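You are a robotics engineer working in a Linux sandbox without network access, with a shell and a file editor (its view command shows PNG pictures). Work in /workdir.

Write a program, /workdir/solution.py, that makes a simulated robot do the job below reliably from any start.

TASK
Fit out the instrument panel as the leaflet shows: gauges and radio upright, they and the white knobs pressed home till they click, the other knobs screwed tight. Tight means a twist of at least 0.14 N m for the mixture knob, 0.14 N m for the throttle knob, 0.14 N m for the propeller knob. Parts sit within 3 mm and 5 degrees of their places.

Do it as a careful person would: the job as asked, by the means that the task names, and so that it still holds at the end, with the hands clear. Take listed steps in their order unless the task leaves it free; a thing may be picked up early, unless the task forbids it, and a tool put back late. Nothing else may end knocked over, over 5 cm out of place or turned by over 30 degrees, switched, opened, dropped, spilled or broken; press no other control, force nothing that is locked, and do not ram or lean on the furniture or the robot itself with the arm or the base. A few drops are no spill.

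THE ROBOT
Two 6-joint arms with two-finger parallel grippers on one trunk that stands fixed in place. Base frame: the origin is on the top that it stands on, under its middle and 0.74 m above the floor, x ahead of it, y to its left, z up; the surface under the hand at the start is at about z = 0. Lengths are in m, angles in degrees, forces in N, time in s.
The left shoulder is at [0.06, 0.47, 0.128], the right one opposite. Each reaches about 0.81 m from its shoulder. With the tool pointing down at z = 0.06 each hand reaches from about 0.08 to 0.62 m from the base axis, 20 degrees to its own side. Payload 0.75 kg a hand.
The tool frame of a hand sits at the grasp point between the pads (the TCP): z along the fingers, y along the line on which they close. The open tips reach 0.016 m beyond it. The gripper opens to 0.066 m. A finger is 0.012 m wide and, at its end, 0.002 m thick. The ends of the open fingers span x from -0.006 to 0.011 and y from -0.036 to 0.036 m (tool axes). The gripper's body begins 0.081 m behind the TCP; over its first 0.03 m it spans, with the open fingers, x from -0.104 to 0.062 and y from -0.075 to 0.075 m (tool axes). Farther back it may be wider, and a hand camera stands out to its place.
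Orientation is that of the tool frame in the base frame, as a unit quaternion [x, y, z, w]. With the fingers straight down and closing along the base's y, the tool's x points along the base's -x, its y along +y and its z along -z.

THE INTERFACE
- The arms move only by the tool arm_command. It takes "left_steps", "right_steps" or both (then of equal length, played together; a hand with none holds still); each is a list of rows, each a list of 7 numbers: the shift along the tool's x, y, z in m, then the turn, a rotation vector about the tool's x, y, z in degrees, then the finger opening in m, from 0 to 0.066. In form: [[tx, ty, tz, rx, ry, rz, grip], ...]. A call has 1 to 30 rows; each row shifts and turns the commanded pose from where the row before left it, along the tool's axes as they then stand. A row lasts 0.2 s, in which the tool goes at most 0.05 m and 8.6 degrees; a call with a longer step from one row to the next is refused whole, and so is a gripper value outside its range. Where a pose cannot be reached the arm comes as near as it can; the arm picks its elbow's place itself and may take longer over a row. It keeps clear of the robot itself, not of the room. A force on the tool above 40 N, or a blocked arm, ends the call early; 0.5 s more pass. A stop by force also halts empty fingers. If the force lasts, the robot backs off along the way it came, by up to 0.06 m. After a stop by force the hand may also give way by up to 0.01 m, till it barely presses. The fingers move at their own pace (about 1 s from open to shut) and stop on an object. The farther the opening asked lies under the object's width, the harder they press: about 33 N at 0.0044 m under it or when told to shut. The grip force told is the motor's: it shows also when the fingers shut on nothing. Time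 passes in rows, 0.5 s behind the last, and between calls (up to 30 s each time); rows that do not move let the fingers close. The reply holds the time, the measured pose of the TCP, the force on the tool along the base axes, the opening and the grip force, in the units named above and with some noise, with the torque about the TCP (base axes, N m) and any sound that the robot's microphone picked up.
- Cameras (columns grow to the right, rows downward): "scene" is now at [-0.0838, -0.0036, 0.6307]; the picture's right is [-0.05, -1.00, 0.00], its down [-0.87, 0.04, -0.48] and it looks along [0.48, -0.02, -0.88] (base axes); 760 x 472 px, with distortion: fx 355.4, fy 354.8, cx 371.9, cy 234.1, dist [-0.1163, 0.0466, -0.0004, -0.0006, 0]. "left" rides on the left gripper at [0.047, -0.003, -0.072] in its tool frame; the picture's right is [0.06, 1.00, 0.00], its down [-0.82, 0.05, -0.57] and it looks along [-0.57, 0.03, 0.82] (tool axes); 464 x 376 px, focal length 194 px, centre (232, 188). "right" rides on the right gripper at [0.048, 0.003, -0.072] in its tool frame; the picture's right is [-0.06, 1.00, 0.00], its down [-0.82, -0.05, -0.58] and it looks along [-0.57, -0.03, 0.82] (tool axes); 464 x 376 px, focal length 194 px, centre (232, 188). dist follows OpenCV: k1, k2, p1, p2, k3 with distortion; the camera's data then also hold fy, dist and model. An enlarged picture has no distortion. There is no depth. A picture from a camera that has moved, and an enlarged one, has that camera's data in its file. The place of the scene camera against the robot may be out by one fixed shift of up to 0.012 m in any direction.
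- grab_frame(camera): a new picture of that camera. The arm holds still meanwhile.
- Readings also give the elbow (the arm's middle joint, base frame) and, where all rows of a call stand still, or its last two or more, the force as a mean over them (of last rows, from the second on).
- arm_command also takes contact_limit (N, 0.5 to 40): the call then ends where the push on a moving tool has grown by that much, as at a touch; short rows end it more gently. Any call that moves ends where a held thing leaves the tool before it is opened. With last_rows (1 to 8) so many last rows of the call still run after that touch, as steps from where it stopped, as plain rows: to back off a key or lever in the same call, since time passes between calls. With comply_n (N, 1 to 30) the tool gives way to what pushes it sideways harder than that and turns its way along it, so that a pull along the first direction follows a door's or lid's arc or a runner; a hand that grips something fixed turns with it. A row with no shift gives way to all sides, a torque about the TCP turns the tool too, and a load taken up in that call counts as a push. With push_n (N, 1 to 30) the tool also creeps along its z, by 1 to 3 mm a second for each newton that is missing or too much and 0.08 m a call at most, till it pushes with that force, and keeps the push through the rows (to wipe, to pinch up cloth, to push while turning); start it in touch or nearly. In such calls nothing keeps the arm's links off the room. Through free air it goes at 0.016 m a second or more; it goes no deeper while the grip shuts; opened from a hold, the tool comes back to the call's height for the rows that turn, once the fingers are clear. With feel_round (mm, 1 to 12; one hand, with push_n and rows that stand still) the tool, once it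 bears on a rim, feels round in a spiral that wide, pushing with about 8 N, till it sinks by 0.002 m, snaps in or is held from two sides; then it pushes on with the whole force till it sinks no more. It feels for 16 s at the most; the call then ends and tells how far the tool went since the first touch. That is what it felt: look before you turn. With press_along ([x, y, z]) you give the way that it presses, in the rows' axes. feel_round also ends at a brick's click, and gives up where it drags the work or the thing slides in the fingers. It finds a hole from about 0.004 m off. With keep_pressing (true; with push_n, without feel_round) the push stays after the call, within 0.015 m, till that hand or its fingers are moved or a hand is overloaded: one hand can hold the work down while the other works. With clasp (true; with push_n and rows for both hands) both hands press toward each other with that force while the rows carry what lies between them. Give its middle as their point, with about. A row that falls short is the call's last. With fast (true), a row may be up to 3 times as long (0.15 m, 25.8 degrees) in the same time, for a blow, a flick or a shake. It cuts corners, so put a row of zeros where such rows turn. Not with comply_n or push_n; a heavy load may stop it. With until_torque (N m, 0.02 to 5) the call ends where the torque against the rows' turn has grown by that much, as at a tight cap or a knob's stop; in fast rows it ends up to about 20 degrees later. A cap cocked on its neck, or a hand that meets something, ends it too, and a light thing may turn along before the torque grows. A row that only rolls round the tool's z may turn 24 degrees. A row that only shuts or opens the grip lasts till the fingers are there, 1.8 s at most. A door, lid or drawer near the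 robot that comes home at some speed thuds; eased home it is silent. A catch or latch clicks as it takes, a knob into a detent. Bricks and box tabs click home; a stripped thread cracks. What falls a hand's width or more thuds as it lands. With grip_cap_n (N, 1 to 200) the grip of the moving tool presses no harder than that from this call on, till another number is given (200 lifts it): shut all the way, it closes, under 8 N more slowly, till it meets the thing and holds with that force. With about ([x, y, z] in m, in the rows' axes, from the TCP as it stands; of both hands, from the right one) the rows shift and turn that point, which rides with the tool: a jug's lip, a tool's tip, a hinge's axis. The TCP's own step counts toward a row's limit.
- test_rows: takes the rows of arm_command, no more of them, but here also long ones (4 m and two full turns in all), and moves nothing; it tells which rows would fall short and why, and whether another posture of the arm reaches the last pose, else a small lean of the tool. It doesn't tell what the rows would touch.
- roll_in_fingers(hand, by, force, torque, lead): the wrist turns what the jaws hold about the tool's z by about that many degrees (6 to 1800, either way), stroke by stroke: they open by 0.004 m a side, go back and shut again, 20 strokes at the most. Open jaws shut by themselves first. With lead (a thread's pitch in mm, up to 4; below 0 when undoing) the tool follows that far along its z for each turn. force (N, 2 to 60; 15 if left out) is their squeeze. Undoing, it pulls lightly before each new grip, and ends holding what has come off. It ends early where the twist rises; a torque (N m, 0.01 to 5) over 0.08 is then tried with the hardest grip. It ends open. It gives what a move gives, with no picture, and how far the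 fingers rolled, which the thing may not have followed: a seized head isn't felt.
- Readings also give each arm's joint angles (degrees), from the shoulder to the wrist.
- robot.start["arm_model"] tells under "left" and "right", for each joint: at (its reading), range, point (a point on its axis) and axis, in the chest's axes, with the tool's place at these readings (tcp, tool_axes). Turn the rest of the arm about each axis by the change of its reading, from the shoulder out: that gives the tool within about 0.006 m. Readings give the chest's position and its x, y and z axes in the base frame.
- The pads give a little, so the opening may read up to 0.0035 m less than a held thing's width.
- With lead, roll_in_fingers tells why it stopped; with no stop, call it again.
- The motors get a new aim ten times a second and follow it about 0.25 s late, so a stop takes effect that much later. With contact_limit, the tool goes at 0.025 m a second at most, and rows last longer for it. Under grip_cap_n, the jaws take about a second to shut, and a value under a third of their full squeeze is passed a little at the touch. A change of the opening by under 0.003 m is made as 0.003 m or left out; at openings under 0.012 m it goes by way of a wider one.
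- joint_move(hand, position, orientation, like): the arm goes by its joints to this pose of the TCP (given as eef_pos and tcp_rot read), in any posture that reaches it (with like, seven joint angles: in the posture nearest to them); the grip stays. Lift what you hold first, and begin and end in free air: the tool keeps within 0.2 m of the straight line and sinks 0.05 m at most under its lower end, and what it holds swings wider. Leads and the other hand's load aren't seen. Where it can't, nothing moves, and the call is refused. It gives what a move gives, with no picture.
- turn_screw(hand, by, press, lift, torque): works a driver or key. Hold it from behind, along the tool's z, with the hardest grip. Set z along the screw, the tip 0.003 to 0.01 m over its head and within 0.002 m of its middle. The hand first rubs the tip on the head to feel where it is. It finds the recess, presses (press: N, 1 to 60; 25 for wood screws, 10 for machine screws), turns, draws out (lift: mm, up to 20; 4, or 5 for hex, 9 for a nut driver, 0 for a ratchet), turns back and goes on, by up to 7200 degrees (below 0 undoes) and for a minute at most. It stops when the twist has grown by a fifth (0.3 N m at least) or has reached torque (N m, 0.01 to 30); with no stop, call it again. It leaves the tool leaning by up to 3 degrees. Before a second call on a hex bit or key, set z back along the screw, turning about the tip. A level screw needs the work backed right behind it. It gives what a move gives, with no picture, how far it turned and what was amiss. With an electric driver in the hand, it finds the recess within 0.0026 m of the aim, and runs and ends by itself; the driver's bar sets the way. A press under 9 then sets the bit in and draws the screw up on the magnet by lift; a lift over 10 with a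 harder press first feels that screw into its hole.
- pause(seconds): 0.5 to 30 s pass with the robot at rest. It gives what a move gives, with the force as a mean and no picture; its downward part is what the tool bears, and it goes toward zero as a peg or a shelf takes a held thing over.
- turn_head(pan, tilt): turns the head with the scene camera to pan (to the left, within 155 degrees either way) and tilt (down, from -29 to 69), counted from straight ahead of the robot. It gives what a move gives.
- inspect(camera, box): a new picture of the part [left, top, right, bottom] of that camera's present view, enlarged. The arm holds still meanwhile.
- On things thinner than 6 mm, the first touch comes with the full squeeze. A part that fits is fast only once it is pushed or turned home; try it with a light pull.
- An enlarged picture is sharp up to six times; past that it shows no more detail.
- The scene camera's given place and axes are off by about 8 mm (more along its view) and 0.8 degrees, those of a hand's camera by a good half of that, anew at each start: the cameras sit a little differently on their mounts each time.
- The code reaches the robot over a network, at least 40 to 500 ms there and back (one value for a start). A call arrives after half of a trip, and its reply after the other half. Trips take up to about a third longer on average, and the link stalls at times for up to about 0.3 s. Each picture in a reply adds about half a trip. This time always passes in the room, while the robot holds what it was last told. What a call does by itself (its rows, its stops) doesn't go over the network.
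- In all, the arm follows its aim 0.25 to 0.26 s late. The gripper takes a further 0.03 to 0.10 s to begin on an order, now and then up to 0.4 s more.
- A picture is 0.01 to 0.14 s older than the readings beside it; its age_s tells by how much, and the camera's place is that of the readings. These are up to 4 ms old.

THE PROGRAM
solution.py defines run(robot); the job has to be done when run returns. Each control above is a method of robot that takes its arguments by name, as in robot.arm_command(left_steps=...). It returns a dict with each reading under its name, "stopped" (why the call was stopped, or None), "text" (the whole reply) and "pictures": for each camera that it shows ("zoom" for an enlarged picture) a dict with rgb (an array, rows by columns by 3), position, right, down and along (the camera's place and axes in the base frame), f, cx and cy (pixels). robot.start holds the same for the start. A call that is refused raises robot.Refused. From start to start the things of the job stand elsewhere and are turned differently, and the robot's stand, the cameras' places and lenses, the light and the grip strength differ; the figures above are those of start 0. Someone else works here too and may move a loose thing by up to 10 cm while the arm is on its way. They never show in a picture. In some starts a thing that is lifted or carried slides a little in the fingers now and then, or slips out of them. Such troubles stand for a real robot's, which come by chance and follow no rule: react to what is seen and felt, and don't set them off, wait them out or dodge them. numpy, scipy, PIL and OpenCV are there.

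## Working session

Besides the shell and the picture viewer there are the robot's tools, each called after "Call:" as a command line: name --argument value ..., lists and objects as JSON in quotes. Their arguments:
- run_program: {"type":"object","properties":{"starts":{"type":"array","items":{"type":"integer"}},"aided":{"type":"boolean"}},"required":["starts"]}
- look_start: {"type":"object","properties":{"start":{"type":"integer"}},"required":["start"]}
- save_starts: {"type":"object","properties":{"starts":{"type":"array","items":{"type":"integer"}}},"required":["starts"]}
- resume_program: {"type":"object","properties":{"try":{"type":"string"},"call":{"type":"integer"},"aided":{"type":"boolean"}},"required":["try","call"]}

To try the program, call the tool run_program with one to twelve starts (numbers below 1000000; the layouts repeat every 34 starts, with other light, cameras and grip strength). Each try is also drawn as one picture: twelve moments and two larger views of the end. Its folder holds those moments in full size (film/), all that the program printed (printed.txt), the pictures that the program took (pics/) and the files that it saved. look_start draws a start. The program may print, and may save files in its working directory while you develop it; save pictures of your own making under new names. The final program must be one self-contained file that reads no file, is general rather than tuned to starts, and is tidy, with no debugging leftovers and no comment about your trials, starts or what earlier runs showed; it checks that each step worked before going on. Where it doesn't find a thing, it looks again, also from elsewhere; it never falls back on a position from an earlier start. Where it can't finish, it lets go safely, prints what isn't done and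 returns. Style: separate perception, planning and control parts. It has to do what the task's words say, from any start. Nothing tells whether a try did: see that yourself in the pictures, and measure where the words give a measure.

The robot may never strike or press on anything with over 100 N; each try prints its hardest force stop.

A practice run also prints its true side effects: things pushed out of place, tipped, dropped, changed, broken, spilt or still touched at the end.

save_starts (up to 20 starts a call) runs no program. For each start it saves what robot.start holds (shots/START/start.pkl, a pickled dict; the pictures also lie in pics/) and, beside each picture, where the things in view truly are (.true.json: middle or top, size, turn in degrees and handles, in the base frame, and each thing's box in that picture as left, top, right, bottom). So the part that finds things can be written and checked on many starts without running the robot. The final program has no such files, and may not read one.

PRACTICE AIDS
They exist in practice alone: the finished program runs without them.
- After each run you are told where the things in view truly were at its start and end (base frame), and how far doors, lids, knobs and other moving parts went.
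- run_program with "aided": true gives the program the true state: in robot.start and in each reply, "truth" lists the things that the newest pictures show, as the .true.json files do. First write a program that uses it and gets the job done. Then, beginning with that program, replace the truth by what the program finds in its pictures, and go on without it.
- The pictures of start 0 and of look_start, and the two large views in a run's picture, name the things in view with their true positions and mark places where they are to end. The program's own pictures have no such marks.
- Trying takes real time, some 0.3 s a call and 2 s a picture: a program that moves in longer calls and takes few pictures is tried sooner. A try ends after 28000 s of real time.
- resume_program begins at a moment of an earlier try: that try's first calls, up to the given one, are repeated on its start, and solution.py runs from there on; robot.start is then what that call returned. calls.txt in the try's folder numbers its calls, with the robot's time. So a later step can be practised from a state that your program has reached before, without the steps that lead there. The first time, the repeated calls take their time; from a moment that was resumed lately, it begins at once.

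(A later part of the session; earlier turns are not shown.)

```bash
cd /workdir/src; cat 35_finding.py 50_planning.py
```

```text
# ======================================================================================
# Perception: finding things in a picture
# ======================================================================================

def best_match(sight, centre, extent, pitch, patterns, image=None, method=cv2.TM_CCOEFF_NORMED):
    """Where on a level plane one of several patterns fits best: (score, key, position)."""
    columns, rows = (round(length / pitch) for length in extent)
    flat, _ = sight.flattened(pose(centre), columns, rows, pitch, image)
    results = []
    for key, pattern in patterns.items():
        scores = cv2.matchTemplate(flat, pattern, method)
        _, score, _, (column, row) = cv2.minMaxLoc(scores)
        results.append((score, key, centre + lattice(*scores.shape[::-1], pitch)[row, column]))
    return max(results, key=lambda result: result[0])


def artwork_match(sight, centre, extent, artwork, size):
    """The score and the pose of the best place for artwork that lies face up."""
    pitch = 0.0015
    patterns = {yaw: artwork.tile(0, 0, size, size, pitch, yaw) for yaw in range(0, 360, 10)}
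    score, yaw, position = best_match(sight, centre, np.add(extent, size), pitch, patterns)
    return score, upright(position, yaw)


def find_panel(sight):
    """The panel's rough pose, by its grey plate and its dark openings."""
    pitch, patterns = 0.003, {}
    for yaw in range(-135, -44, 3):
        x, y, _ = np.moveaxis(placed(turn(Z, -yaw), lattice(96, 124, pitch)), -1, 0)
        pattern = np.where((abs(x) < Panel.WIDTH / 2) & (abs(y) < Panel.DEPTH / 2), 0.45, 0.8)
        for name, (middle_x, middle_y, *_) in list(Panel.PLACES.items())[:7]:
            width, depth = Panel.SLOT if name == "radio" else Panel.HOLE
            pattern[(abs(x - middle_x) < width / 2) & (abs(y - middle_y) < depth / 2)] = 0.0
        patterns[yaw] = cv2.GaussianBlur(pattern.astype(np.float32), (0, 0), 1)
    shade = np.log(sight.rgb[..., 0] + 10)
    _, yaw, position = best_match(sight, np.array([0.3, 0, Panel.HEIGHT]), (0.56, 1.0), pitch, patterns, shade)
    return upright(position, yaw)


def find_leaflet(sight):
    """The middle of the leaflet's foot, with x pointing to its back, by where the table gives way to the paper."""
    pitch, patterns = 0.004, {}
    for yaw in range(-20, 21, 2):
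        x, y, _ = np.moveaxis(placed(turn(Z, -yaw), lattice(48, 120, pitch)), -1, 0)
        paper = (abs(y) < 0.21) & (0 < x) & (x < 0.02)
        around = (abs(y) < 0.24) & (abs(x) < 0.02) & ~paper
        patterns[yaw] = (paper / paper.sum() - around / around.sum()).astype(np.float32)
    score, yaw, position = best_match(sight, np.array([0.55, 0, 0]), (0.42, 1.2), pitch, patterns,
                                      likeness(sight, "white"), cv2.TM_CCORR)
    return score, upright(position, yaw)


def likeness(sight, colour):
    """How much each pixel looks like that colour and unlike the table, from 0 to 1."""
    if colour not in sight.likenesses:
        pixels = sight.rgb[::3, ::3].reshape(-1, 3) + 1
        red, green, blue = pixels.T
        tan = pixels[(blue < 0.83 * green) & (blue > 0.4 * green) & (red > 0.9 * green) & (red < 1.4 * green)
                     & (green > 70)]
        table = np.median(tan, 0) if len(tan) > 50 else np.array([200.0, 185.0, 130.0])
        red, green, blue = np.moveaxis(np.log((cv2.GaussianBlur(sight.rgb, (0, 0), 0.6) + 4) / table), -1, 0)

        def above(values, threshold, softness):
            return np.clip(0.5 + (values - threshold) / softness, 0, 1)

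        plain = above(-abs(red - blue + 0.2), -0.8, 0.2) * above(green - red, -0.5, 0.2)
        looks = {"black": above(-green, 0.75, 0.3) * plain, "red": above(red - green, 0.45, 0.3),
                 "blue": above(blue - red, 0.95, 0.4), "white": above(blue - red, 0.17, 0.12) * above(blue, 0.05, 0.2)}
        looks["jet"] = above(-green, 1.2, 0.7)
        looks["any"] = np.maximum(above(-green, 0.5, 0.3), above(blue - red, 0.17, 0.12))
        sight.likenesses = {name: image.astype(np.float32) for name, image in looks.items()}
    return sight.likenesses[colour]


def silhouette_matches(sight, centre, extent, postures, colour, corners, patches=()):
    """Scores and poses at which a convex body fills its silhouette with its colour and nothing around it.

    A patch is some points of the body, a colour and what that colour counts for there.
    """
    pitch = 0.004
    spots = (lattice(round(extent[0] / pitch), round(extent[1] / pitch), pitch) + centre).reshape(-1, 3)
    middle = sight.project(spots + placed(postures[0], corners.mean(0)) * Z)[:, None]
    spots = spots[(sight.shows(middle) & (sight.read(likeness(sight, colour), middle) > 0.5))[:, 0]][:4000]
    if not len(spots):
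        return []
    compass = ring(1, 0, 16)[:, :2]
    margin = 0.003 * sight.focal[0] / np.linalg.norm(spots - sight.frame[:3, 3], axis=1)[:, None, None] + 1
    postures = [pose(-placed(posture, corners.mean(0)) * (1, 1, 0)) @ posture for posture in postures]
    scores = np.zeros((len(postures), len(spots)))
    for index, posture in enumerate(postures):
        pixels = sight.project(spots[:, None] + placed(posture, corners))
        rim = np.take_along_axis(pixels, (pixels @ compass.T).argmax(1)[..., None], 1)
        outside, centres = rim + margin * compass, pixels.mean(1, keepdims=True)
        outside, rim = (np.concatenate([p * t + np.roll(p, 1, 1) * (1 - t) for t in (0.25, 0.5, 0.75, 1)], 1)
                        for p in (outside, rim))
        tests = [(0.75 * rim + 0.25 * centres, colour, 0.5), (0.3 * rim + 0.7 * centres, colour, 0.5),
                 (outside, colour, -1)]
        tests += [(sight.project(spots[:, None] + placed(posture, points)), *rest) for points, *rest in patches]
        for probes, look, weight in tests:
            seen, unsure = sight.shows(probes), 0.1 * probes.shape[1]
            filled = (sight.read(likeness(sight, look), probes) * seen).sum(1)
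            scores[index] += weight * (filled + 0.5 * unsure * (weight < 0)) / (seen.sum(1) + unsure)
    matches = []
    for spot in np.argsort(-scores.max(0))[:400]:
        frame = pose(spots[spot]) @ postures[scores[:, spot].argmax()]
        if scores[:, spot].max() > 0.25 and all(gap(frame, other)[0] > 0.025 for _, other in matches):
            matches.append((scores[:, spot].max(), frame))
    return matches


def find_part(part, views, others):
    """The part's most likely pose in some views, or None. A view is a sight and a level patch: centre and extent."""
    matches = []
    for sight, centre, extent in views:
        sight.hide(others)
        matches += [(score, frame, sight) for score, frame in part.search(sight, np.array(centre, float), extent)]
    best = (0.7 + part.LEAST_SHARE, None)
    for score, frame, sight in sorted(matches, key=lambda match: -match[0])[:5]:
        if score > 0.45 and all(solid.distance(frame[:3, 3]) > 0 for solid in others):
            fit = part.measure([sight], frame, 0.006, part.doubt(frame, 0.005, 6))
            score += fit.share - 0.15 * min(2, sum(gap(fit.frame, decoy)[0] < 0.02 for decoy in part.decoys))
            if fit.agreeing >= 3 and score > best[0]:
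                best = (score, fit.frame)
    return best[1]
class Bench:
    """What stands on the table, as far as it is known."""

    # The far strip of the table with the other things on it, and the wall behind it.
    OUT_OF_BOUNDS = [box(0.2, 2, 0, 0.1, x=0.77), box(0.2, 2, 0, 1, x=0.86)]
    # Any loose thing may have been moved, so the hand crosses the table above all of them.
    CLUTTER = box(2, 2, 0, 0.035)

    def __init__(self, shoulders):
        self.panel = Panel()
        self.leaflet = []
        self.parts = kit()
        mast = Solid(turn(Y, -11) @ shift(z=0.3), (0.034, 0.034, 0.3), True)
        self.robot = [post(0.052, 0, 0.075), mast]
        for x, y, _ in shoulders:
            self.robot += [post(0.11, 0, 0.012, x, y), post(0.086, 0, 0.16, x, y), box(0.14, 0.1, 0, 0.08, x - 0.13, y)]

    def set_leaflet(self, foot):
        self.leaflet = [Solid(foot @ turn(Y, 29) @ shift(0.01, 0, 0.155), (0.012, 0.216, 0.158)),
                        box(0.19, 0.43, 0, 0.03, x=0.11).at(foot)]

    def solids(self, without=None):
        loose = [solid for part in self.parts if part.frame is not None and part is not without
                 for solid in part.solids()]
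        return self.robot + self.panel.solids() + self.leaflet + loose

    def obstacles(self, without=None):
        return self.solids(without) + self.OUT_OF_BOUNDS


def clearance(arm, postures, opening, solids, load=np.zeros((0, 3))):
    """The least room that the gripper, its load and the forearm keep from the solids; fingertips need less."""
    skin = Hand.skin(opening)
    bulk = np.r_[np.minimum(-0.15 * skin[:, 2] - 0.004, 0.008), np.zeros(len(load)), [0.045] * 3, [0.035] * 3]
    clouds = []
    for q in postures:
        tool, (elbow, wrist, _) = arm.calibration.tool(q), arm.kinematics.chain(q)
        clouds.append(np.r_[placed(tool, np.r_[skin, load, [(0, 0, -0.15), (0, 0, -0.2)]]),
                            [wrist + (elbow - wrist) * t for t in (0.2, 0.4, 0.6, 0.8)]])
    clouds = np.array(clouds)
    low, high = clouds.min((0, 1)) - 0.08, clouds.max((0, 1)) + 0.08
    room = min(0.03, (clouds[..., 2] - bulk)[:, bulk > 0].min())
    for solid in solids:
        if solid.distance(np.clip(solid.frame[:3, 3], low, high)) < max(solid.half):
            room = min(room, (solid.distance(clouds) - bulk).min())
    return room


def raised(arm, q, height):
    """The posture with the tool lifted to at least that height."""
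    tool = arm.calibration.tool(q)
    if tool[2, 3] >= height:
        return q
    lifted = arm.calibration.joints(arm.calibration.lifted(tool, height - tool[2, 3]))
    lifted[5] = q[5] + wrapped(lifted[5] - q[5])
    return np.clip(lifted, *(arm.kinematics.limits + (5, -5)).T)


def joint_line(arm, start, end):
    """Postures from start to end, a row apart."""
    knots = [arm.kinematics.forward(q) for q in np.linspace(start, end, 5)]
    distance, angle = np.sum([gap(a, b) for a, b in zip(knots, knots[1:])], 0)
    return list(np.linspace(start, end, 2 + int(max(distance / 0.036, angle / 7.4)))[1:])


def route(arm, goal, opening, solids, load):
    """Postures that lead to the goal: straight if that is free, else over the top; None if there is no way."""
    at_ends = clearance(arm, [arm.q, goal], opening, solids, load)
    best = (max(-0.01, min(0.002, at_ends - 0.002)), None)
    for height in (0.0, 0.13, 0.17, 0.22, 0.3):
        stops = [arm.q, raised(arm, arm.q, height), raised(arm, goal, height), goal]
        path = [q for a, b in zip(stops, stops[1:]) if np.abs(a - b).max() > 1e-6 for q in joint_line(arm, a, b)]
        path = path or [goal]
        dense = [q for a, b in zip([arm.q, *path], path) for q in ((a + b) / 2, b)]
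        room = clearance(arm, dense, opening, solids, load)
        if room > best[0]:
            best = (room, path)
        if room >= min(0.02, at_ends - 0.001):
            break
    return best[1]


def view_pose(arm, target, distance, yaw, tilt):
    """The tool's pose at which its camera has the target in clear view beyond the fingers."""
    tool = turn(Z, yaw) @ FINGERS_DOWN @ turn(Y, tilt)
    camera = tool @ arm.calibration.mount
    tool[:3, 3] = target - distance * unit(camera[:3, 2] - 0.3 * camera[:3, 1]) - camera[:3, 3]
    return tool


def good_view(arms, target, solids):
    """An arm and a tool pose for a steep, open view of a point, or None."""
    views = []
    for arm, yaw, tilt in itertools.product(arms, range(0, 360, 45), (-20, 0, 20, 35)):
        tool = view_pose(arm, target, 0.22, yaw, tilt)
        q, eye = arm.calibration.joints(tool), placed(tool, arm.calibration.mount[:3, 3])
        if arm.kinematics.ease(q) > 3 and clearance(arm, [q], Hand.OPEN, solids) > 0.02:
            views.append((unit(eye - target)[2], arm, tool))
    return max(views, key=lambda view: view[0])[1:] if views else None


@dataclass
class Leg:
    """One carry: an arm takes the part where it starts and lets go of it at the end, on the table or at home."""
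    arm: "Arm"
    grasp: Grasp
    start: np.ndarray
    end: np.ndarray
    ends_home: bool
    merit: float


class Planner:
    """Chooses arm and grasp, and a place to set a part down where no single grasp serves."""

    LIFT = 0.06
    # The room wanted round the hand; the lesser figures eat into its margins, for a part that lies hemmed in.
    ROOMS = (0.003, -0.002, -0.008)
    GOOD = 20

    def __init__(self, bench, arms):
        self.bench, self.arms = bench, arms
        self.failures = []

    def avoid(self, arm, tool):
        """Think less of holds like this one from now on."""
        self.failures.append((arm, tool))

    def dislike(self, arm, tool):
        return 6 * sum(other is arm and np.less(gap(tool, failed), (0.02, 20)).all() for other, failed in self.failures)

    def rate(self, arm, grasp, part, frame, solids, is_home=False, least_room=ROOMS[0]):
        """How well an arm can hold a part at a pose (0: not at all), and the best of the poses that look like it."""
        options = []
        if np.linalg.norm(frame[:3, 3] - arm.kinematics.shoulder) < 0.76:
            for spin in part.SPINS:
                spun = frame @ turn(Z, spin)
                tool = spun @ grasp.frame
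                stops = tool, shift(z=(part.entry + 0.008) * is_home) @ tool, arm.calibration.lifted(tool, self.LIFT)
                postures = [arm.calibration.joints(stop) for stop in stops]
                ease, twist = min(map(arm.kinematics.ease, postures)), arm.kinematics.sense * postures[0][5]
                if ease > 1:
                    dislike = self.dislike(arm, tool) + (part.awkwardness(twist) if is_home else 0.005 * abs(twist))
                    options.append((min(ease, 15) - dislike, postures, spun))
        best = (0.0, frame)
        for ease, postures, spun in sorted(options, key=lambda option: -option[0]):
            if best[0] > max(0, ease + 15.99):
                break
            room = clearance(arm, postures, grasp.opening, solids)
            if room > least_room:
                best = max(best, (max(0.1, ease + 1000 * min(room, 0.016)), spun), key=lambda option: option[0])
        return best

    def holds(self, part, frame, grasps, solids, **options):
        """The arms and grasps that can hold the part at a pose, each with its merit and the pose as held."""
        rated = [(arm, grasp, *self.rate(arm, grasp, part, frame, solids, **options))
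                 for arm in self.arms for grasp in grasps]
        return [hold for hold in rated if hold[2] > 0]

    def best_leg(self, part, holds, end, solids, ends_home=False):
        legs = []
        for arm, grasp, merit, start in holds:
            end_merit, spun = self.rate(arm, grasp, part, end, solids, ends_home)
            if end_merit > 0:
                merit = 0.7 * min(merit, end_merit) + 0.3 * max(merit, end_merit)
                legs.append(Leg(arm, grasp, start, spun, ends_home, merit * (1 - abs(grasp.tilt) / 270)))
        return max(legs, key=lambda leg: leg.merit, default=None)

    def free_places(self, part, rest, solids):
        """Poses on the table with room round the part, the nearest first."""
        here, home = part.frame[:3, 3] * (1, 1, 0), (self.bench.panel.frame @ part.home)[:3, 3]
        spots = np.r_[[here], lattice(13, 25, 0.04).reshape(-1, 3) + (0.28, 0, 0)]
        outline = part.corners(rest) * (1, 1, 0) + 0.012 * Z
        outline = np.r_[outline, (outline + outline.mean(0)) / 2, [outline.mean(0)]]
        for spot in sorted(spots, key=lambda p: np.linalg.norm(p - here) + 0.7 * np.linalg.norm(p - home)):
            for yaw in range(0, 360 // len(part.SPINS), 30):
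                points = placed(upright(spot, yaw), outline)
                if all(solid.distance(points).min() > 0.022 for solid in solids):
                    yield upright(spot, yaw) @ rest

    def by_way_of_table(self, part, holds, rest, onward, solids, to_beat=0.0):
        """The best leg to a place on the table from which one of the onward holds can take the part."""
        if not holds or not onward:
            return None
        best, enough = (to_beat, None), min(self.GOOD + 4, 0.7 * max(hold[2] for hold in holds) + 6)
        for count, place in enumerate(self.free_places(part, rest, solids)):
            leg = self.best_leg(part, holds, place, solids)
            if leg and leg.merit > best[0]:
                after = self.best_leg(part, onward, place, solids)
                if after and min(leg.merit, after.merit) > best[0]:
                    best = (min(leg.merit, after.merit), leg)
            if best[1] and best[0] > enough - count / 20 or to_beat and count > 200:
                break
        return best[1]

    def place_for(self, part, arm, grasp):
        """The nearest place at which an arm can set down the part that it holds, or None."""
        solids = self.bench.obstacles(part)
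        for place in self.free_places(part, part.standing if lean_of(part.frame) < 45 else part.lying, solids):
            merit, spun = self.rate(arm, grasp, part, place, solids)
            if merit > 12:
                return spun
        return None

    def next_leg(self, part):
        """The leg that takes the part home, or one after which that is possible or much easier; else None."""
        solids = self.bench.obstacles(part)
        for room in self.ROOMS:
            holds = self.holds(part, part.frame, part.grasps(part.frame), solids, least_room=room)
            leg = self.leg_from(part, holds, solids)
            if leg:
                return leg
        return None

    def leg_from(self, part, holds, solids):
        home = self.bench.panel.frame @ part.home
        fitting = [grasp for grasp in part.grasps(home) if abs(grasp.tilt) <= part.MOST_TILT]
        at_home = self.holds(part, home, fitting, solids, is_home=True)
        if lean_of(part.frame) < 45:
            upright_enough = [hold for hold in holds if abs(hold[1].tilt) <= part.MOST_TILT]
            direct = self.best_leg(part, upright_enough, home, solids, True)
            if direct and direct.merit > self.GOOD:
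                return direct
            to_beat = direct.merit + 4 if direct else 0
            return self.by_way_of_table(part, holds, part.standing, at_home, solids, to_beat) or direct
        righting = [hold for hold in holds if hold[1].rights]
        moving = [hold for hold in holds if not hold[1].rights]
        onward = [(arm, grasp, 100, None) for arm in self.arms for grasp in part.grasps(part.frame) if grasp.rights]
        return (self.by_way_of_table(part, righting, part.standing, at_home, solids)
                or self.by_way_of_table(part, moving, part.lying, onward, solids))

    def presser(self, part):
        """The arm and the tool's pose that press best on a fitted part: fingers upright, elbow well bent."""
        solids, face, options = self.bench.obstacles(part), (self.bench.panel.frame @ part.home)[:3, 3], []
        for arm, yaw, tilt in itertools.product(self.arms, range(0, 360, 30), (0, 12, 24)):
            tool = pinch(face, yaw, tilt, 0).frame
            q = arm.calibration.joints(tool)
            if arm.kinematics.ease(q) > 1 and clearance(arm, [q], 0, solids) > 0:
                merit = min(arm.kinematics.bend(q), 70) - 1.5 * tilt - 0.05 * abs(q[5]) - self.dislike(arm, tool)
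                options.append((merit, arm, tool))
        if not options:
            raise Trouble(f"no hand can press on the {part.name}")
        return max(options, key=lambda option: option[0])[1:]
```

```bash
cd /workdir/src; cat 20_sight.py 40_kinematics.py 45_calibration.py; cat /workdir/dev/build.py; ls /workdir/dev | head -80
```

```text
# ======================================================================================
# Perception: pictures, printed artwork, outlines and pose fitting
# ======================================================================================

def camera_pose(picture):
    """The camera's pose as the robot reads it."""
    frame = pose(picture["position"])
    frame[:3, :3] = Rotation.from_matrix(np.c_[picture["right"], picture["down"], picture["along"]]).as_matrix()
    return frame


class Sight:
    """A picture and the pose of its camera in the world."""

    def __init__(self, picture, frame, blinds=()):
        self.rgb = np.asarray(picture["rgb"], np.float32)
        self.size = np.array(self.rgb.shape[1::-1])
        self.frame = frame
        self.focal = np.array([picture["f"], picture.get("fy", picture["f"])])
        self.centre = np.array([picture["cx"], picture["cy"]]) - 0.5
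        self.lens = picture.get("dist", (0, 0, 0, 0))[:4]
        self.light = np.percentile(self.rgb[::4, ::4, 1], 90).clip(100, 200) / 200
        self.likenesses = {}
        self.blinds = blinds
        self.clear = np.ones(self.rgb.shape[:2], np.float32)
        self.hide([])

    def project(self, points):
        """Pixels of world points; points behind the camera land far outside the picture."""
        local = placed(inverse(self.frame), points)
        flat = np.clip(local[..., :2] / np.maximum(local[..., 2:], 1e-4), -50, 50)
        x, y = flat[..., 0], flat[..., 1]
        k1, k2, p1, p2 = self.lens
        r2 = np.minimum(x * x + y * y, 3)
        radial = 1 + k1 * r2 + k2 * r2 * r2
        bent = np.stack([x * radial + 2 * p1 * x * y + p2 * (r2 + 2 * x * x),
                         y * radial + 2 * p2 * x * y + p1 * (r2 + 2 * y * y)], -1)
        return self.centre + self.focal * bent

    def read(self, image, pixels, border=cv2.BORDER_REPLICATE):
        """Values of an image of this view at a grid or a list of pixels."""
        grid = np.asarray(pixels, np.float32)
        values = cv2.remap(image, grid.reshape(-1, grid.shape[-2], 2), None, cv2.INTER_LINEAR, borderMode=border)
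        return values.reshape(grid.shape[:-1] + image.shape[2:])

    def shows(self, pixels):
        return self.read(self.clear, pixels, cv2.BORDER_CONSTANT) > 0.99

    def hide(self, solids, margin=0.002):
        """Leave out what the picture shows of these solids and of the robot."""
        self.clear[:] = 1
        for corners in [*self.blinds, *(solid.corners(margin) for solid in solids)]:
            depths = placed(inverse(self.frame), corners)[:, 2] - 0.01
            ahead = depths > 0
            if ahead.any():
                part = (depths[ahead, None] / (depths[ahead, None] - depths[~ahead]))[..., None]
                cuts = corners[ahead, None] * (1 - part) + corners[~ahead] * part
                pixels = self.project(np.r_[corners[ahead], cuts.reshape(-1, 3)])
                cv2.fillConvexPoly(self.clear, cv2.convexHull(np.round(pixels).astype(np.int32)), 0.0)

    def footprint(self, frame):
        """Pixels per metre along a frame's x and y, as a 2 x 2 matrix."""
        pixels = self.project(placed(frame, [(0, 0, 0), (0.001, 0, 0), (0, 0.001, 0)]))
        return (pixels[1:] - pixels[0]).T / 0.001

    def flattened(self, frame, columns, rows, pitch, image=None):
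        """The frame's xy plane seen square on, and the picture's pixels for it."""
        pixels = self.project(placed(frame, lattice(columns, rows, pitch)))
        return self.read(self.rgb if image is None else image, pixels), pixels


def enlarged(robot, camera, whole, points):
    """An enlarged picture of world points, given the camera's whole view."""
    pixels = whole.project(points)
    low = np.clip(pixels.min(0), 0, whole.size - 40)
    high = np.clip(pixels.max(0), low + 40, whole.size)
    return robot.inspect(camera=camera, box=[int(value) for value in (*low, *high)])["pictures"]["zoom"]


def lattice(columns, rows, pitch):
    """Points of a picture that lies centred on the xy plane, y up."""
    xs, ys = (np.arange(columns) - (columns - 1) / 2) * pitch, ((rows - 1) / 2 - np.arange(rows)) * pitch
    return np.stack(np.broadcast_arrays(xs[None], ys[:, None], 0.0), -1)


class Artwork:
    """A printed patch of the sheet."""

    PITCH = 1 / 3000
    sheet = None

    def __init__(self, left, top, width, height):
        self.cut = np.s_[top:top + height, left:left + width]
        self.tiles = {}

    @property
    def image(self):
        if Artwork.sheet is None:
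            coded = np.frombuffer(base64.b64decode(SHEET), np.uint8)
            Artwork.sheet = cv2.imdecode(coded, cv2.IMREAD_COLOR)[..., ::-1].astype(np.float32)
        return Artwork.sheet[self.cut]

    def tile(self, x, y, width, height, pitch, yaw=0.0):
        """Part of the artwork as a camera with that pitch on it would show it."""
        key = (x, y, width, height, pitch, yaw)
        if key not in self.tiles:
            soft = cv2.GaussianBlur(self.image, (0, 0), 0.55 * pitch / self.PITCH, borderType=cv2.BORDER_REPLICATE)
            points = placed(upright((x, y, 0), -yaw), lattice(round(width / pitch), round(height / pitch), pitch))
            pixels = points[..., :2] * (1, -1) / self.PITCH + (np.array(soft.shape[1::-1]) - 1) / 2
            self.tiles[key] = cv2.remap(soft, pixels.astype(np.float32), None, cv2.INTER_LINEAR,
                                        borderMode=cv2.BORDER_REPLICATE)
        return self.tiles[key]


def peak_offset(before, at, after):
    """Where the parabola through three neighbouring values peaks."""
    bend = before - 2 * at + after
    return np.clip(0.5 * (before - after) / np.minimum(bend, -1e-6), -1, 1)


class Print:
    """Artwork at a place on a thing, measured tile by tile. A mark is (point, pixel, weight)."""

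    WORTH = 1.0

    def __init__(self, artwork, centre, tiles):
        self.artwork, self.centre, self.tiles = artwork, np.array(centre, float), tiles

    def marks(self, sight, frame, reach):
        results = [self.match(sight, frame, tile, reach) for tile in self.tiles]
        return [result for result in results if result], sum(result is not None for result in results)

    def match(self, sight, frame, tile, reach):
        """A mark; False where the tile is in view but not there; None where it cannot be judged."""
        x, y, width, height = tile
        point = self.centre + (x, y, 0)
        spot = frame @ pose(point)
        rim = placed(spot, [(u * width / 2, v * height / 2, 0) for u, v in ((0, 0), (1, 0), (-1, 0), (0, 1), (0, -1))])
        facing = angle_between(sight.frame[:3, 3] - spot[:3, 3], spot[:3, 2])
        if facing > 72 or not sight.shows(sight.project(rim)).all():
            return None
        scale = sight.footprint(spot)
        grain = abs(np.linalg.det(scale)) ** -0.5
        pitch = Artwork.PITCH * 2 ** (max(0, math.floor(2 * math.log2(grain / Artwork.PITCH))) / 2)
        if min(width, height) < 5 * pitch:
            return None
        pattern = self.artwork.tile(x, y, width, height, pitch)
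        if pattern.std((0, 1)).max() < 12:
            return None
        margin = max(2, math.ceil(reach / pitch)) + 1
        seen, _ = sight.flattened(spot, pattern.shape[1] + 2 * margin, pattern.shape[0] + 2 * margin, pitch)
        scores = cv2.matchTemplate(seen, pattern, cv2.TM_CCOEFF_NORMED)
        _, score, _, (column, row) = cv2.minMaxLoc(scores[1:-1, 1:-1])
        if score < 0.7:
            return False
        found = np.array([column + 1 + peak_offset(*scores[row + 1, column:column + 3]) - margin,
                          margin - row - 1 - peak_offset(*scores[row:row + 3, column + 1]), 0]) * pitch
        down, right = np.gradient(pattern, axis=(0, 1))
        slopes = np.c_[right.ravel(), -down.ravel()]
        strengths, axes = np.linalg.eigh(slopes.T @ slopes)
        sharpness = axes * np.sqrt(2 * np.maximum(strengths, 0) / strengths.sum()) @ axes.T
        return point, sight.project(placed(spot, found)), sharpness @ np.linalg.inv(scale) / (0.2 * max(pitch, grain))


class Edges:
    """Edges of a thing, found where its mix of colours drops away outward; with no mix, wherever the colour changes.

    Edges that the camera sees before or behind another solid of the same thing are left out.
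    """

    WORTH = 0.1

    def __init__(self, mix, contrast, segments, other=None):
        self.mix, self.contrast, self.segments, self.other = mix, contrast, np.array(segments, float), other

    def border(self, sight, frame):
        """The edges as pairs of ends, running clockwise round the thing in the picture."""
        return self.segments

    def stations(self, sight, frame):
        """Points spread evenly along the edges, and the edges' direction in the picture there."""
        ends = self.border(sight, frame)
        pixels = sight.project(placed(frame, ends))
        lengths = np.linalg.norm(pixels[:, 1] - pixels[:, 0], axis=1).clip(1e-3, 2000)
        passed = np.r_[0, np.cumsum(lengths)]
        stations = np.linspace(0, passed[-1], int(np.clip(passed[-1] / 3, 12, 120)), endpoint=False) + 1e-4
        index = np.searchsorted(passed, stations) - 1
        part = ((stations - passed[index]) / lengths[index])[:, None]
        return (ends[index, 0] * (1 - part) + ends[index, 1] * part,
                (pixels[index, 1] - pixels[index, 0]) / lengths[index, None])

    def marks(self, sight, frame, reach):
        points, along = self.stations(sight, frame)
        centres, outward = sight.project(placed(frame, points)), along[:, ::-1] * (1, -1)
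        visible = sight.shows(centres[:, None] + np.array([-2, 2])[:, None] * outward[:, None]).all(1)
        rays = points - placed(inverse(frame), sight.frame[:3, 3])
        ranges = np.linalg.norm(rays, axis=1, keepdims=True)
        if self.other:
            passing = points + rays / ranges * np.linspace(-0.06, 0.06, 41)[:, None, None]
            visible &= self.other.distance(passing).min(0) > 0.001
        if not visible.any():
            return [], 0
        points, along, centres, outward = (values[visible] for values in (points, along, centres, outward))
        scale = sight.focal[0] / ranges.mean()
        span = max(2.0, reach * scale)
        steps = np.arange(-math.ceil(span) - 3, span + 3.01, 0.5)
        probes = centres[:, None] + steps[:, None] * outward[:, None]
        profile = sum(sight.read(sight.rgb, probes + side * along[:, None]) for side in (-1, 0, 1)) / 3
        change = (profile[:, :-6] - profile[:, 6:]) / (self.contrast * sight.light)
        drop = np.linalg.norm(change, axis=2) if self.mix is None else change @ self.mix
        steps = steps[3:-3]
        expected = outward @ self.common_shift(drop, steps, outward, span)
        near = np.abs(steps[1:-1] - expected[:, None]) <= max(1.5, 0.4 * span)
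        best = np.where(near, drop[:, 1:-1], -np.inf).argmax(1) + 1
        before, at, after = (drop[np.arange(len(drop)), best + k] for k in (-1, 0, 1))
        found = centres + (steps[best] + 0.5 * peak_offset(before, at, after))[:, None] * outward
        good = np.flatnonzero(at >= np.maximum(np.maximum(before, after) - 0.03, 1))
        blur = max(0.35, 0.00012 * scale)
        return [(points[i], found[i], np.outer(outward[i], outward[i]) / blur) for i in good], len(points)

    @staticmethod
    def common_shift(drop, steps, outward, span):
        """The shift in the picture that lays most of the edges on a drop."""
        shifts = lattice(41, 41, span / 20).reshape(-1, 3)[:, :2]
        shifts = shifts[np.linalg.norm(shifts, axis=1) <= span]
        columns = np.round((shifts @ outward.T - steps[0]) / 0.5).astype(int)
        strengths = np.maximum(drop, 0)[np.arange(len(drop)), columns]
        scores = (strengths / (strengths + 2)).mean(1) * (1 - 0.15 * (shifts ** 2).sum(1) / span ** 2)
        return shifts[scores.argmax()]


class Outline(Edges):
    """The silhouette of a convex body, given by its corners, and those of some smaller bodies within it."""

    def __init__(self, mix, contrast, corners, other=None, inner=()):
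        super().__init__(mix, contrast, corners, other)
        self.bodies = [self.segments, *inner]

    def border(self, sight, frame):
        rims = [body[cv2.convexHull(sight.project(placed(frame, body)).astype(np.float32), returnPoints=False).ravel()]
                for body in self.bodies]
        return np.concatenate([np.stack([rim, np.roll(rim, -1, 0)], 1) for rim in rims])


@dataclass
class Fit:
    """A measured pose, the worth of the marks in view and of those that agree, and how well they pin it down."""
    frame: np.ndarray
    agreeing: float
    in_view: float
    information: np.ndarray

    @property
    def share(self):
        return self.agreeing / max(self.in_view, 1)


def fit_pose(sights, frame, features, reaches, spread):
    """Refine a pose on its features. spread is the doubt about it: metres and degrees along its own axes."""
    spread = np.r_[spread[:3], np.radians(spread[3:])]
    change, agreeing, in_view, information = np.zeros(6), 0, 0, np.zeros((6, 6))
    for reach in reaches:
        groups, worths, in_view = [], [], 0
        for sight, feature in itertools.product(sights, features):
            marks, count = feature.marks(sight, frame @ pose(change[:3], change[3:]), reach)
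            in_view += count * feature.WORTH
            if marks:
                groups.append((sight, *map(np.array, zip(*marks))))
                worths += [feature.WORTH] * len(marks)
        if not groups:
            return Fit(frame, 0, in_view, np.zeros((6, 6)))

        def misses(values):
            moved = frame @ pose(values[:3], values[3:])
            return np.concatenate([np.einsum("nij,nj->ni", weights, sight.project(placed(moved, points)) - pixels)
                                   for sight, points, pixels, weights in groups])

        # Marks that were sought far and wide are taken less exactly.
        exactness = min(1.0, (0.001 / reach) ** 0.5)
        for softness in (30, 10, 4, 2, 2, 2):
            miss = misses(change)
            outlying = 1 + (miss ** 2).sum(1, keepdims=True) * (exactness / softness) ** 2
            trust = exactness * np.sqrt(np.array(worths)[:, None] / outlying)
            slopes = np.array([((misses(change + 1e-5 * axis) - miss) * trust).ravel() / 1e-5 for axis in np.eye(6)])
            information = slopes @ slopes.T
            pull = slopes @ (miss * trust).ravel() + change / spread ** 2
            change = change - np.linalg.solve(information + np.diag(spread ** -2.0), pull)
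        agreeing = np.dot(worths, np.linalg.norm(misses(change), axis=1) < 4)
    return Fit(frame @ pose(change[:3], change[3:]), agreeing, in_view, information)
# ======================================================================================
# Planning: kinematics, clearance, paths and grasps
# ======================================================================================

class Kinematics:
    """The nominal six-joint arm: joint angles (degrees) to the pose as read, and back."""

    JOINTS = [0, 1, 3, 4, 5, 6]

    def __init__(self, start, hand):
        model = start["arm_model"][hand]
        points = np.array(model["point"])
        upper = points[3] - points[1]
        self.sense = np.sign(model["axis"][0][2])
        self.shoulder = points[1] + start["chest position"]
        self.upper = np.linalg.norm(upper)
        self.fore = np.linalg.norm(points[5] - points[3])
        self.tool = np.linalg.norm(model["tcp"] - points[5])
        forward = np.cross(model["axis"][1], Z)
        self.crank = math.degrees(math.atan2(upper @ forward, upper[2])) - model["at"][1]
        self.limits = np.array(model["range"])[self.JOINTS]

    def chain(self, q):
        """Places of the elbow and the wrist, and the pose of the tool."""
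        waist = turn(Z, self.sense * q[0])
        elbow = self.shoulder + self.upper * (waist @ turn(Y, q[1] + self.crank))[:3, 2]
        forearm = waist @ turn(Y, q[1] + q[2])
        wrist = elbow + self.fore * forearm[:3, 2]
        tool = forearm @ turn(Z, self.sense * q[3]) @ turn(Y, q[4]) @ turn(Z, self.sense * q[5])
        tool[:3, 3] = wrist + self.tool * tool[:3, 2]
        return elbow, wrist, tool

    def forward(self, q):
        return self.chain(q)[2]

    def solve(self, tool):
        """Elbow-up joint angles for a pose; a pose too far away gives the stretched arm."""
        reach = tool[:3, 3] - self.tool * tool[:3, 2] - self.shoulder
        length, a, b = np.linalg.norm(reach), self.upper, self.fore
        waist = math.degrees(math.atan2(reach[1], reach[0]))
        at_shoulder, at_elbow = np.degrees(np.arccos(np.clip(
            [(a * a + length ** 2 - b * b) / (2 * a * length), (a * a + b * b - length ** 2) / (2 * a * b)], -1, 1)))
        shoulder = angle_between(reach, Z) - at_shoulder - self.crank
        elbow = 180 - at_elbow + self.crank
        m = inverse(turn(Z, waist) @ turn(Y, shoulder + elbow)) @ tool
        roll, pitch, twist = np.degrees([math.atan2(m[1, 2], m[0, 2]), math.acos(np.clip(m[2, 2], -1, 1)),
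                                         math.atan2(m[2, 1], -m[2, 0])])
        return np.array([self.sense * waist, shoulder, elbow, self.sense * roll, pitch, self.sense * twist])

    def within_reach(self, tool):
        """The pose, leant about the TCP as far as is needed to keep the elbow bent."""
        outward = tool[:3, 3] - self.shoulder
        length, limit = np.linalg.norm(outward), 0.988 * (self.upper + self.fore)
        allowed = np.clip((length ** 2 + self.tool ** 2 - limit ** 2) / (2 * length * self.tool), -1, 1)
        excess = max(0.0, angle_between(tool[:3, 2], outward) - math.degrees(math.acos(allowed)))
        return swung(tool, turn(unit(np.cross(tool[:3, 2], outward)), excess)[:3, :3] @ tool[:3, 2])

    def bend(self, q):
        return q[2] - self.crank

    def ease(self, q):
        """Degrees that a posture keeps from the joints' ends and from a stretched elbow or wrist."""
        ends = np.minimum(q - self.limits[:, 0], self.limits[:, 1] - q).min() - 3
        return min(ends, 0.6 * (self.bend(q) - 13), q[4] - 15, 100 - abs(q[3]), 120 - abs(q[0]))

    def torques(self, q, force):
        """Joint torques (N m) that make the tool exert a force."""
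        here = self.forward(q)[:3, 3]
        return np.array([(self.forward(q + 0.01 * axis)[:3, 3] - here) @ force for axis in np.eye(6)]) / math.radians(0.01)
class Calibration:
    """How an arm and its camera truly lie against their readings, learnt from views of the panel and the fingertips.

    The errors are six joint offsets, a shift of the arm's foot and a shift and turn of the camera on its mount.
    """

    MOUNTS = {"left": pose((0.0475, -0.0029, -0.0717), (-0.4903, -0.4609, 1.4595)),
              "right": pose((0.0475, 0.0029, -0.0717), (-0.4691, -0.4980, 1.5745))}
    DOUBT = np.array([2.0] * 6 + [0.012, 0.012, 0.003] + [0.004] * 3 + [0.007] * 3)
    SCATTER = np.array([0.0003] * 3 + [0.0012] * 3)

    def __init__(self, kinematics, hand):
        self.kinematics, self.mount = kinematics, self.MOUNTS[hand]
        self.errors = np.zeros(15)
        self.panel_views, self.tip_views = [], []

    def tool(self, q, errors=None):
        errors = self.errors if errors is None else errors
        return pose(errors[6:9]) @ self.kinematics.forward(q + errors[:6])

    def camera_on_tool(self, errors=None):
        errors = self.errors if errors is None else errors
        return self.mount @ pose(errors[9:12], errors[12:])

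    def joints(self, tool):
        return self.kinematics.solve(pose(-self.errors[6:9]) @ tool) - self.errors[:6]

    def lifted(self, tool, height):
        """The pose so much higher, leant if the reach demands it."""
        foot = pose(self.errors[6:9])
        return foot @ self.kinematics.within_reach(inverse(foot) @ shift(z=height) @ tool)

    def weighed(self, sight, fit):
        """A fitted pose in the camera's frame, and the weight that its miss deserves."""
        doubt = np.linalg.inv(fit.information + np.eye(6)) + np.diag(self.SCATTER ** 2)
        return inverse(sight.frame) @ fit.frame, np.linalg.cholesky(np.linalg.inv(doubt)).T

    def learn(self, panel_frame):
        def misses(errors):
            camera = self.camera_on_tool(errors)
            panel = [weight @ six(inverse(self.tool(q, errors) @ camera @ seen) @ panel_frame)
                     for q, seen, weight in self.panel_views]
            tips = [weight @ six(inverse(camera @ seen)) for seen, weight in self.tip_views]
            return np.concatenate(panel + tips + [errors / self.DOUBT])

        self.errors = least_squares(misses, self.errors, x_scale=self.DOUBT, loss="soft_l1", f_scale=3).x
# build.py            -> dev/lib.py only
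# build.py final      -> solution.py = src
# build.py dev [only=a,b] [resume=RUN:CALL] [extra.py ...]
import sys,glob,os,pickle,base64
os.chdir('/workdir')
parts=[open(f).read().strip('\n') for f in sorted(glob.glob('src/*.py'))]
def join(ps): return '\n\n\n'.join(ps)+'\n'
open('dev/lib.py','w').write(join(parts))
if len(sys.argv)>1:
    for a in sys.argv[1:]:
        if a=='dev': parts.append(open('dev/trace.py').read())
        elif a.startswith('only='): parts.append('ONLY=%r'%a[5:].split(','))
        elif a.startswith('resume='):
            r,c=a[7:].split(':'); d=glob.glob(f'runs/{r}*')[0]; S=pickle.load(open(d+'/states.pkl','rb'))
            b=base64.b64encode(S[int(c)]).decode(); parts.append('BASE[0]=%s\nSTATE="""\n%s"""'%(c,'\n'.join(b[i:i+100] for i in range(0,len(b),100))))
        elif a!='final': parts.append(open('dev/'+a).read())
    open('solution.py','w').write(join(parts))
atlas.py
build.py
calscene.py
camerr.py
camerr_005_start0.pkl
camerr_006_start1.pkl
common.py
dialposes.pkl
dials.py
e1.py
e2.py
ed.py
exp10.py
exp11.py
exp12.py
exp2.py
exp3.py
exp4.py
exp5.py
exp6.py
exp7.py
exp8.py
exp9.py
expbase.py
explib.py
fing.py
fit1.py
fit2.py
fit3.py
kin0.py
lib.py
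log.py
mkface.py
mkworld.py
mont.py
ov.py
pan1.py
pan2.py
panel_ortho.png
panels.pkl
radio_face.png
radio_fit.pkl
radio_fit2.pkl
rl.py
scene_005_start0.pkl
scene_006_start1.pkl
t_cal.py
t_dims.py
t_ent.py
t_find.py
t_find2.py
t_free.py
t_kn2.py
t_kn3.py
t_knob.py
t_leaf.py
t_list.py
t_mv.py
t_none.py
t_panel.py
t_plan.py
t_press.py
t_radio.py
t_radio2.py
t_radio3.py
t_radio4.py
t_rep.py
t_self.py
t_x.py
trace.py
trk.py
worlds.pkl
```

```bash
cd /workdir; cat dev/trace.py; cat dev/t_ent.py; cat dev/ed.py; ls runs | tail -12
```

```text
# ---- dev layer: logging, tracing, part subsets, resume ----
import pickle, time, traceback, copyreg
np.set_printoptions(precision=4,suppress=True,linewidth=170)
ONLY=None; STATE=None; SIGHTS=[]; MOVES=[]; LOG=[]; TR=[]; STATES={}; BASE=[0]
class Log:
    def __init__(s,robot):
        s.r=robot; s.items=[('start',{},s.strip(robot.start))]; s.Refused=robot.Refused; s.start=robot.start; s.truth={}; s.keep(robot.start); s.time=0
    def keep(s,r):
        for t in r.get('truth',[]) or []: s.truth[t['name']]=t
        s.time=r.get('time',getattr(s,'time',0))
    def strip(s,r):
        d=dict(r); d['pictures']={c:{k:v for k,v in p.items() if k!='rgb'} for c,p in r.get('pictures',{}).items()}
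        return d
    def __getattr__(s,name):
        f=getattr(s.r,name)
        def g(**kw):
            t=time.time()
            r=f(**kw); d=s.strip(r); d['real']=time.time()-t
            s.items.append((name,kw,d)); s.keep(r)
            e=[l for l in r.get('text','').split('\n') if l.startswith(('heard','stopped')) and 'None' not in l] if name!='grab_frame' else []
            if r.get('heard') or r.get('stopped'): tr('      !',r.get('heard'),str(r.get('stopped')).split(';')[0].replace('(the readings are from after the stop)','')[:110])
            return r
        return g
    def save(s):
        for n,o in(('log',s.items),('sights',SIGHTS),('moves',MOVES),('states',STATES)): pickle.dump(o,open(n+'.pkl','wb'))
        open('trace.txt','w').write('\n'.join(TR)+'\n')
def n_(): return len(LOG[0].items)-1
def tr(*a): TR.append('%4d '%n_()+' '.join(str(x) for x in a))
def mm(T): v=six(T); return '['+' '.join('%.1f'%x for x in np.r_[v[:3]*1000,np.degrees(v[3:])])+']'
def at(T): return None if T is None else '(%.0f %.0f %.1f y%.0f l%.1f)'%(*(T[:3,3]*1000),yaw_of(T),lean_of(T))
def dw(a,b):
    d=a@inverse(b); return '['+' '.join('%.1f'%x for x in np.r_[(a-b)[:3,3]*1000,np.degrees(six(d)[3:])])+']'
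def wrap(cls,name,before=None,after=None):
    f=getattr(cls,name)
    def g(self,*a,**k):
        if before: before(self,*a,**k)
        r=f(self,*a,**k)
        if after: after(self,r,*a,**k)
        return r
    setattr(cls,name,g)
wrap(Arm,'look',after=lambda s,r,*a,**k: SIGHTS.append(dict(call=n_(),hand=s.hand,frame=r.frame,tool=s.tool,q=s.q,opening=s.opening)))
wrap(Head,'look',after=lambda s,r,*a,**k: SIGHTS.append(dict(call=n_(),frame=r.frame)))
wrap(Arm,'send',after=lambda s,r,aims,**o: MOVES.append(dict(call=n_(),hand=s.hand,aim=aims[-1],q=s.q,tool=s.tool,way=s.way.copy(),ok=r,opt=o,n=len(aims))))
def force(arm): return np.round(LOG[0].items[-1][2].get(arm.hand+'_wrist_force',[0]),0)
wrap(Arm,'settle',after=lambda s,r,goal,*a,**k: tr('      settle',dw(s.tool,goal)))
wrap(Arm,'travel',after=lambda s,r,goal,*a,**k: tr('      travel',s.hand,at(goal@FINGERS_DOWN),dw(s.tool,goal)))
wrap(Arm,'press',after=lambda s,r,q,f: tr('      press',f,force(s),at(s.tool@FINGERS_DOWN)))
wrap(Arm,'feel_round',after=lambda s,r: tr('      felt',LOG[0].items[-1][2].get('the %s tool went since the first touch'%s.hand)))
wrap(Arm,'set_grip',after=lambda s,r,o,**k: tr('      grip',round(o,4),'->',s.opening))
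wrap(Arm,'twist',after=lambda s,r,a,*b,**k: tr('      twist',round(a),'->',round(s.twist_angle,1),k,at(s.tool@FINGERS_DOWN)))
def _m(s,r,sights,frame,reach,spread):
    if len(TR) and DEPTH[0]==0: tr('      measure',s.name,'%.1f/%.1f'%(r.agreeing,r.in_view),at(r.frame),'moved',dw(r.frame,frame)); SIGHTS[-1].setdefault('fits',[]).append((s.name,frame,r.frame))
DEPTH=[0]; FITS=[]
wrap(Part,'measure',after=lambda s,r,*a: FITS.append(r))
_cm=Carry.measure
def cm(s,frames,reach,spread):
    FITS.clear()
    try: return _cm(s,frames,reach,spread)
    finally:
        if FITS: _m(s.part,max(FITS,key=lambda f:f.agreeing*f.share),None,frames[0],reach,spread)
Carry.measure=cm
_fp=find_part
def find_part(part,views,others):
    DEPTH[0]+=1
    try: r=_fp(part,views,others)
    finally: DEPTH[0]-=1
    T=[t for t in (LOG[0].items[-1][2].get('truth') or [])+list(LOG[0].truth.values()) if t['name'].split()[0]==part.name.split()[0] and 'radio knob'!=t['name']]
    tr('    found',part.name,at(r),'truth',(T[0]['centre'],T[0]['yaw']) if T else ''); SIGHTS[-1].setdefault('fits',[]).append((part.name,r,r))
    return r
wrap(Scout,'panel_seen_by',after=lambda s,r,*a,**k: tr('      panel',dw(r,s.bench.panel.frame)))
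wrap(Scout,'find_fixtures',after=lambda s,r: tr('panel',at(s.bench.panel.frame),'leaflet',at(s.bench.leaflet[1].frame)))
wrap(Scout,'calibrate',after=lambda s,r,a: tr('calibrated',a.hand,a.calibration.errors[:6].round(1),(a.calibration.errors[6:12]*1000).round(1),np.degrees(a.calibration.errors[12:]).round(1)))
for _n in('survey','sweep'): wrap(Scout,_n,before=lambda s,*a,_n=_n: tr('  '+_n))
wrap(Carry,'run',before=lambda s: tr('  LEG',s.part.name,s.arm.hand,'tilt',s.grasp.tilt,'w',s.grasp.width,'merit %.0f'%s.leg.merit,at(s.leg.start),'->',at(s.leg.end),'home' if s.leg.ends_home else ''))
for _n in [n for n,v in vars(Carry).items() if callable(v) and not n.startswith('_') and n not in('run','measure','regauge','check_grip','tool_for','has_clicked','lies_below','regrip','offer')]:
    wrap(Carry,_n,before=lambda s,*a,_n=_n,**k: tr('    '+_n))
wrap(Carry,'lies_below',after=lambda s,r,h,home: tr('      over home',dw(s.arm.tool@s.held,home)))
def state(job):
    A=[{k:v for k,v in vars(a).items() if k not in('robot','calibration','kinematics')} for a in job.arms]
    C=[{k:v for k,v in vars(a.calibration).items() if k!='kinematics'} for a in job.arms]
    st=dict(job.robot.start); st.pop('truth',None)
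    st['pictures']={c:dict(p,rgb=None,shape=np.shape(p['rgb'])) for c,p in st['pictures'].items()}
    return pickle.dumps(dict(arms=A,cal=C,start=st,panel=job.bench.panel.frame,leaflet=[vars(s) for s in job.bench.leaflet],parts=[(p.frame,p.fitted) for p in job.bench.parts],head=job.scout.head.error))
_fit=Job.fit
def fit(self,part):
    if ONLY and part.name.split()[0] not in ONLY or part.fitted: return None if part.fitted else 'skipped'
    STATES[n_()+BASE[0]]=state(self); tr('PART',part.name,'call',n_()+BASE[0],'t=%.0f'%LOG[0].time,'real %.0f'%(time.time()-T0)); r=_fit(self,part); LOG[0].save(); return r
Job.fit=fit
_print=print
def print(*a):
    tr('PRINT',*a)
    if 'skipped' not in str(a) and 'Fitted' not in str(a): _print(n_(),*a)
T0=time.time(); _run=run
def run(robot):
    R=Log(robot); LOG.append(R)
    if STATE:
        S=pickle.loads(base64.b64decode(STATE)); R.start=S['start']
        for p in R.start['pictures'].values(): p['rgb']=np.zeros(p['shape'],np.uint8)
        _fpan=find_panel; globals()['find_panel']=lambda s:S['panel']
        def prepare(job):
            globals()['find_panel']=_fpan
            for a,A,C in zip(job.arms,S['arms'],S['cal']): vars(a).update(A); vars(a.calibration).update(C)
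            job.bench.leaflet=[Solid(**s) for s in S['leaflet']]; job.scout.head.error=S['head']
            for p,(f,k) in zip(job.bench.parts,S['parts']): p.frame,p.fitted=f,k
        Job.prepare=prepare
    try: _run(R)
    finally: tr('END t=%.0f'%R.time,'real %.0f'%(time.time()-T0)); R.save()
import sys,glob,re
for d in sorted(sum([glob.glob(f'/workdir/runs/{a}*') for a in sys.argv[1:]],[])):
    print('==',d[14:]); cur=None; last=''
    for l in open(d+'/trace.txt'):
        w=l.split()
        if len(w)<2: continue
        if w[1]=='LEG':
            if cur: print(cur)
            m=re.search(r'(left|right) tilt (-?\d+).*merit (\d+)',l); cur=f'{w[0]} {w[2][:4]} {m[1][0]}{m[2]} m{m[3]}'+('' if l.strip().endswith('home') else ' >table')
        elif cur is None: continue
        elif w[1]=='settle': last=' '.join(w[2:5])[1:]
        elif w[1] in('enters','thread_catches'): cur+=f' |s {last}'
        elif w[1]=='over': cur+=' o('+' '.join(w[3:6])[1:]+')'
        elif w[1]=='felt': cur+=' FELT'
        elif w[1]=='press': cur+=' p'+w[2]
        elif w[1]=='press_on_face': cur+=' FACE'
        elif w[1]=='!': cur+=(' SNAP' if w[2]!='None' else '')+(' T' if 'torque' in l else ' x' if 'limit' in l else ' LOST' if 'left the' in l else '')
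        elif w[1]=='PRINT' and 'Fitted' not in l: cur+=' ['+' '.join(w[-4:])+']'
    print(cur)
import os
os.chdir('/workdir')
def sub(f,a,b):
    f='src/'+f if not '/' in f else f
    s=open(f).read(); assert a in s,(f,a); open(f,'w').write(s.replace(a,b,1))
def cut(f,a,b,new):
    f='src/'+f if not '/' in f else f
    s=open(f).read(); i=s.index(a); j=s.index(b,i) if b else len(s); open(f,'w').write(s[:i]+new+s[j:])
021_start1
021_start2
021_start3
022_start1
023_start1
023_start12
023_start19
023_start22
023_start26
023_start3
023_start5
023_start9
```

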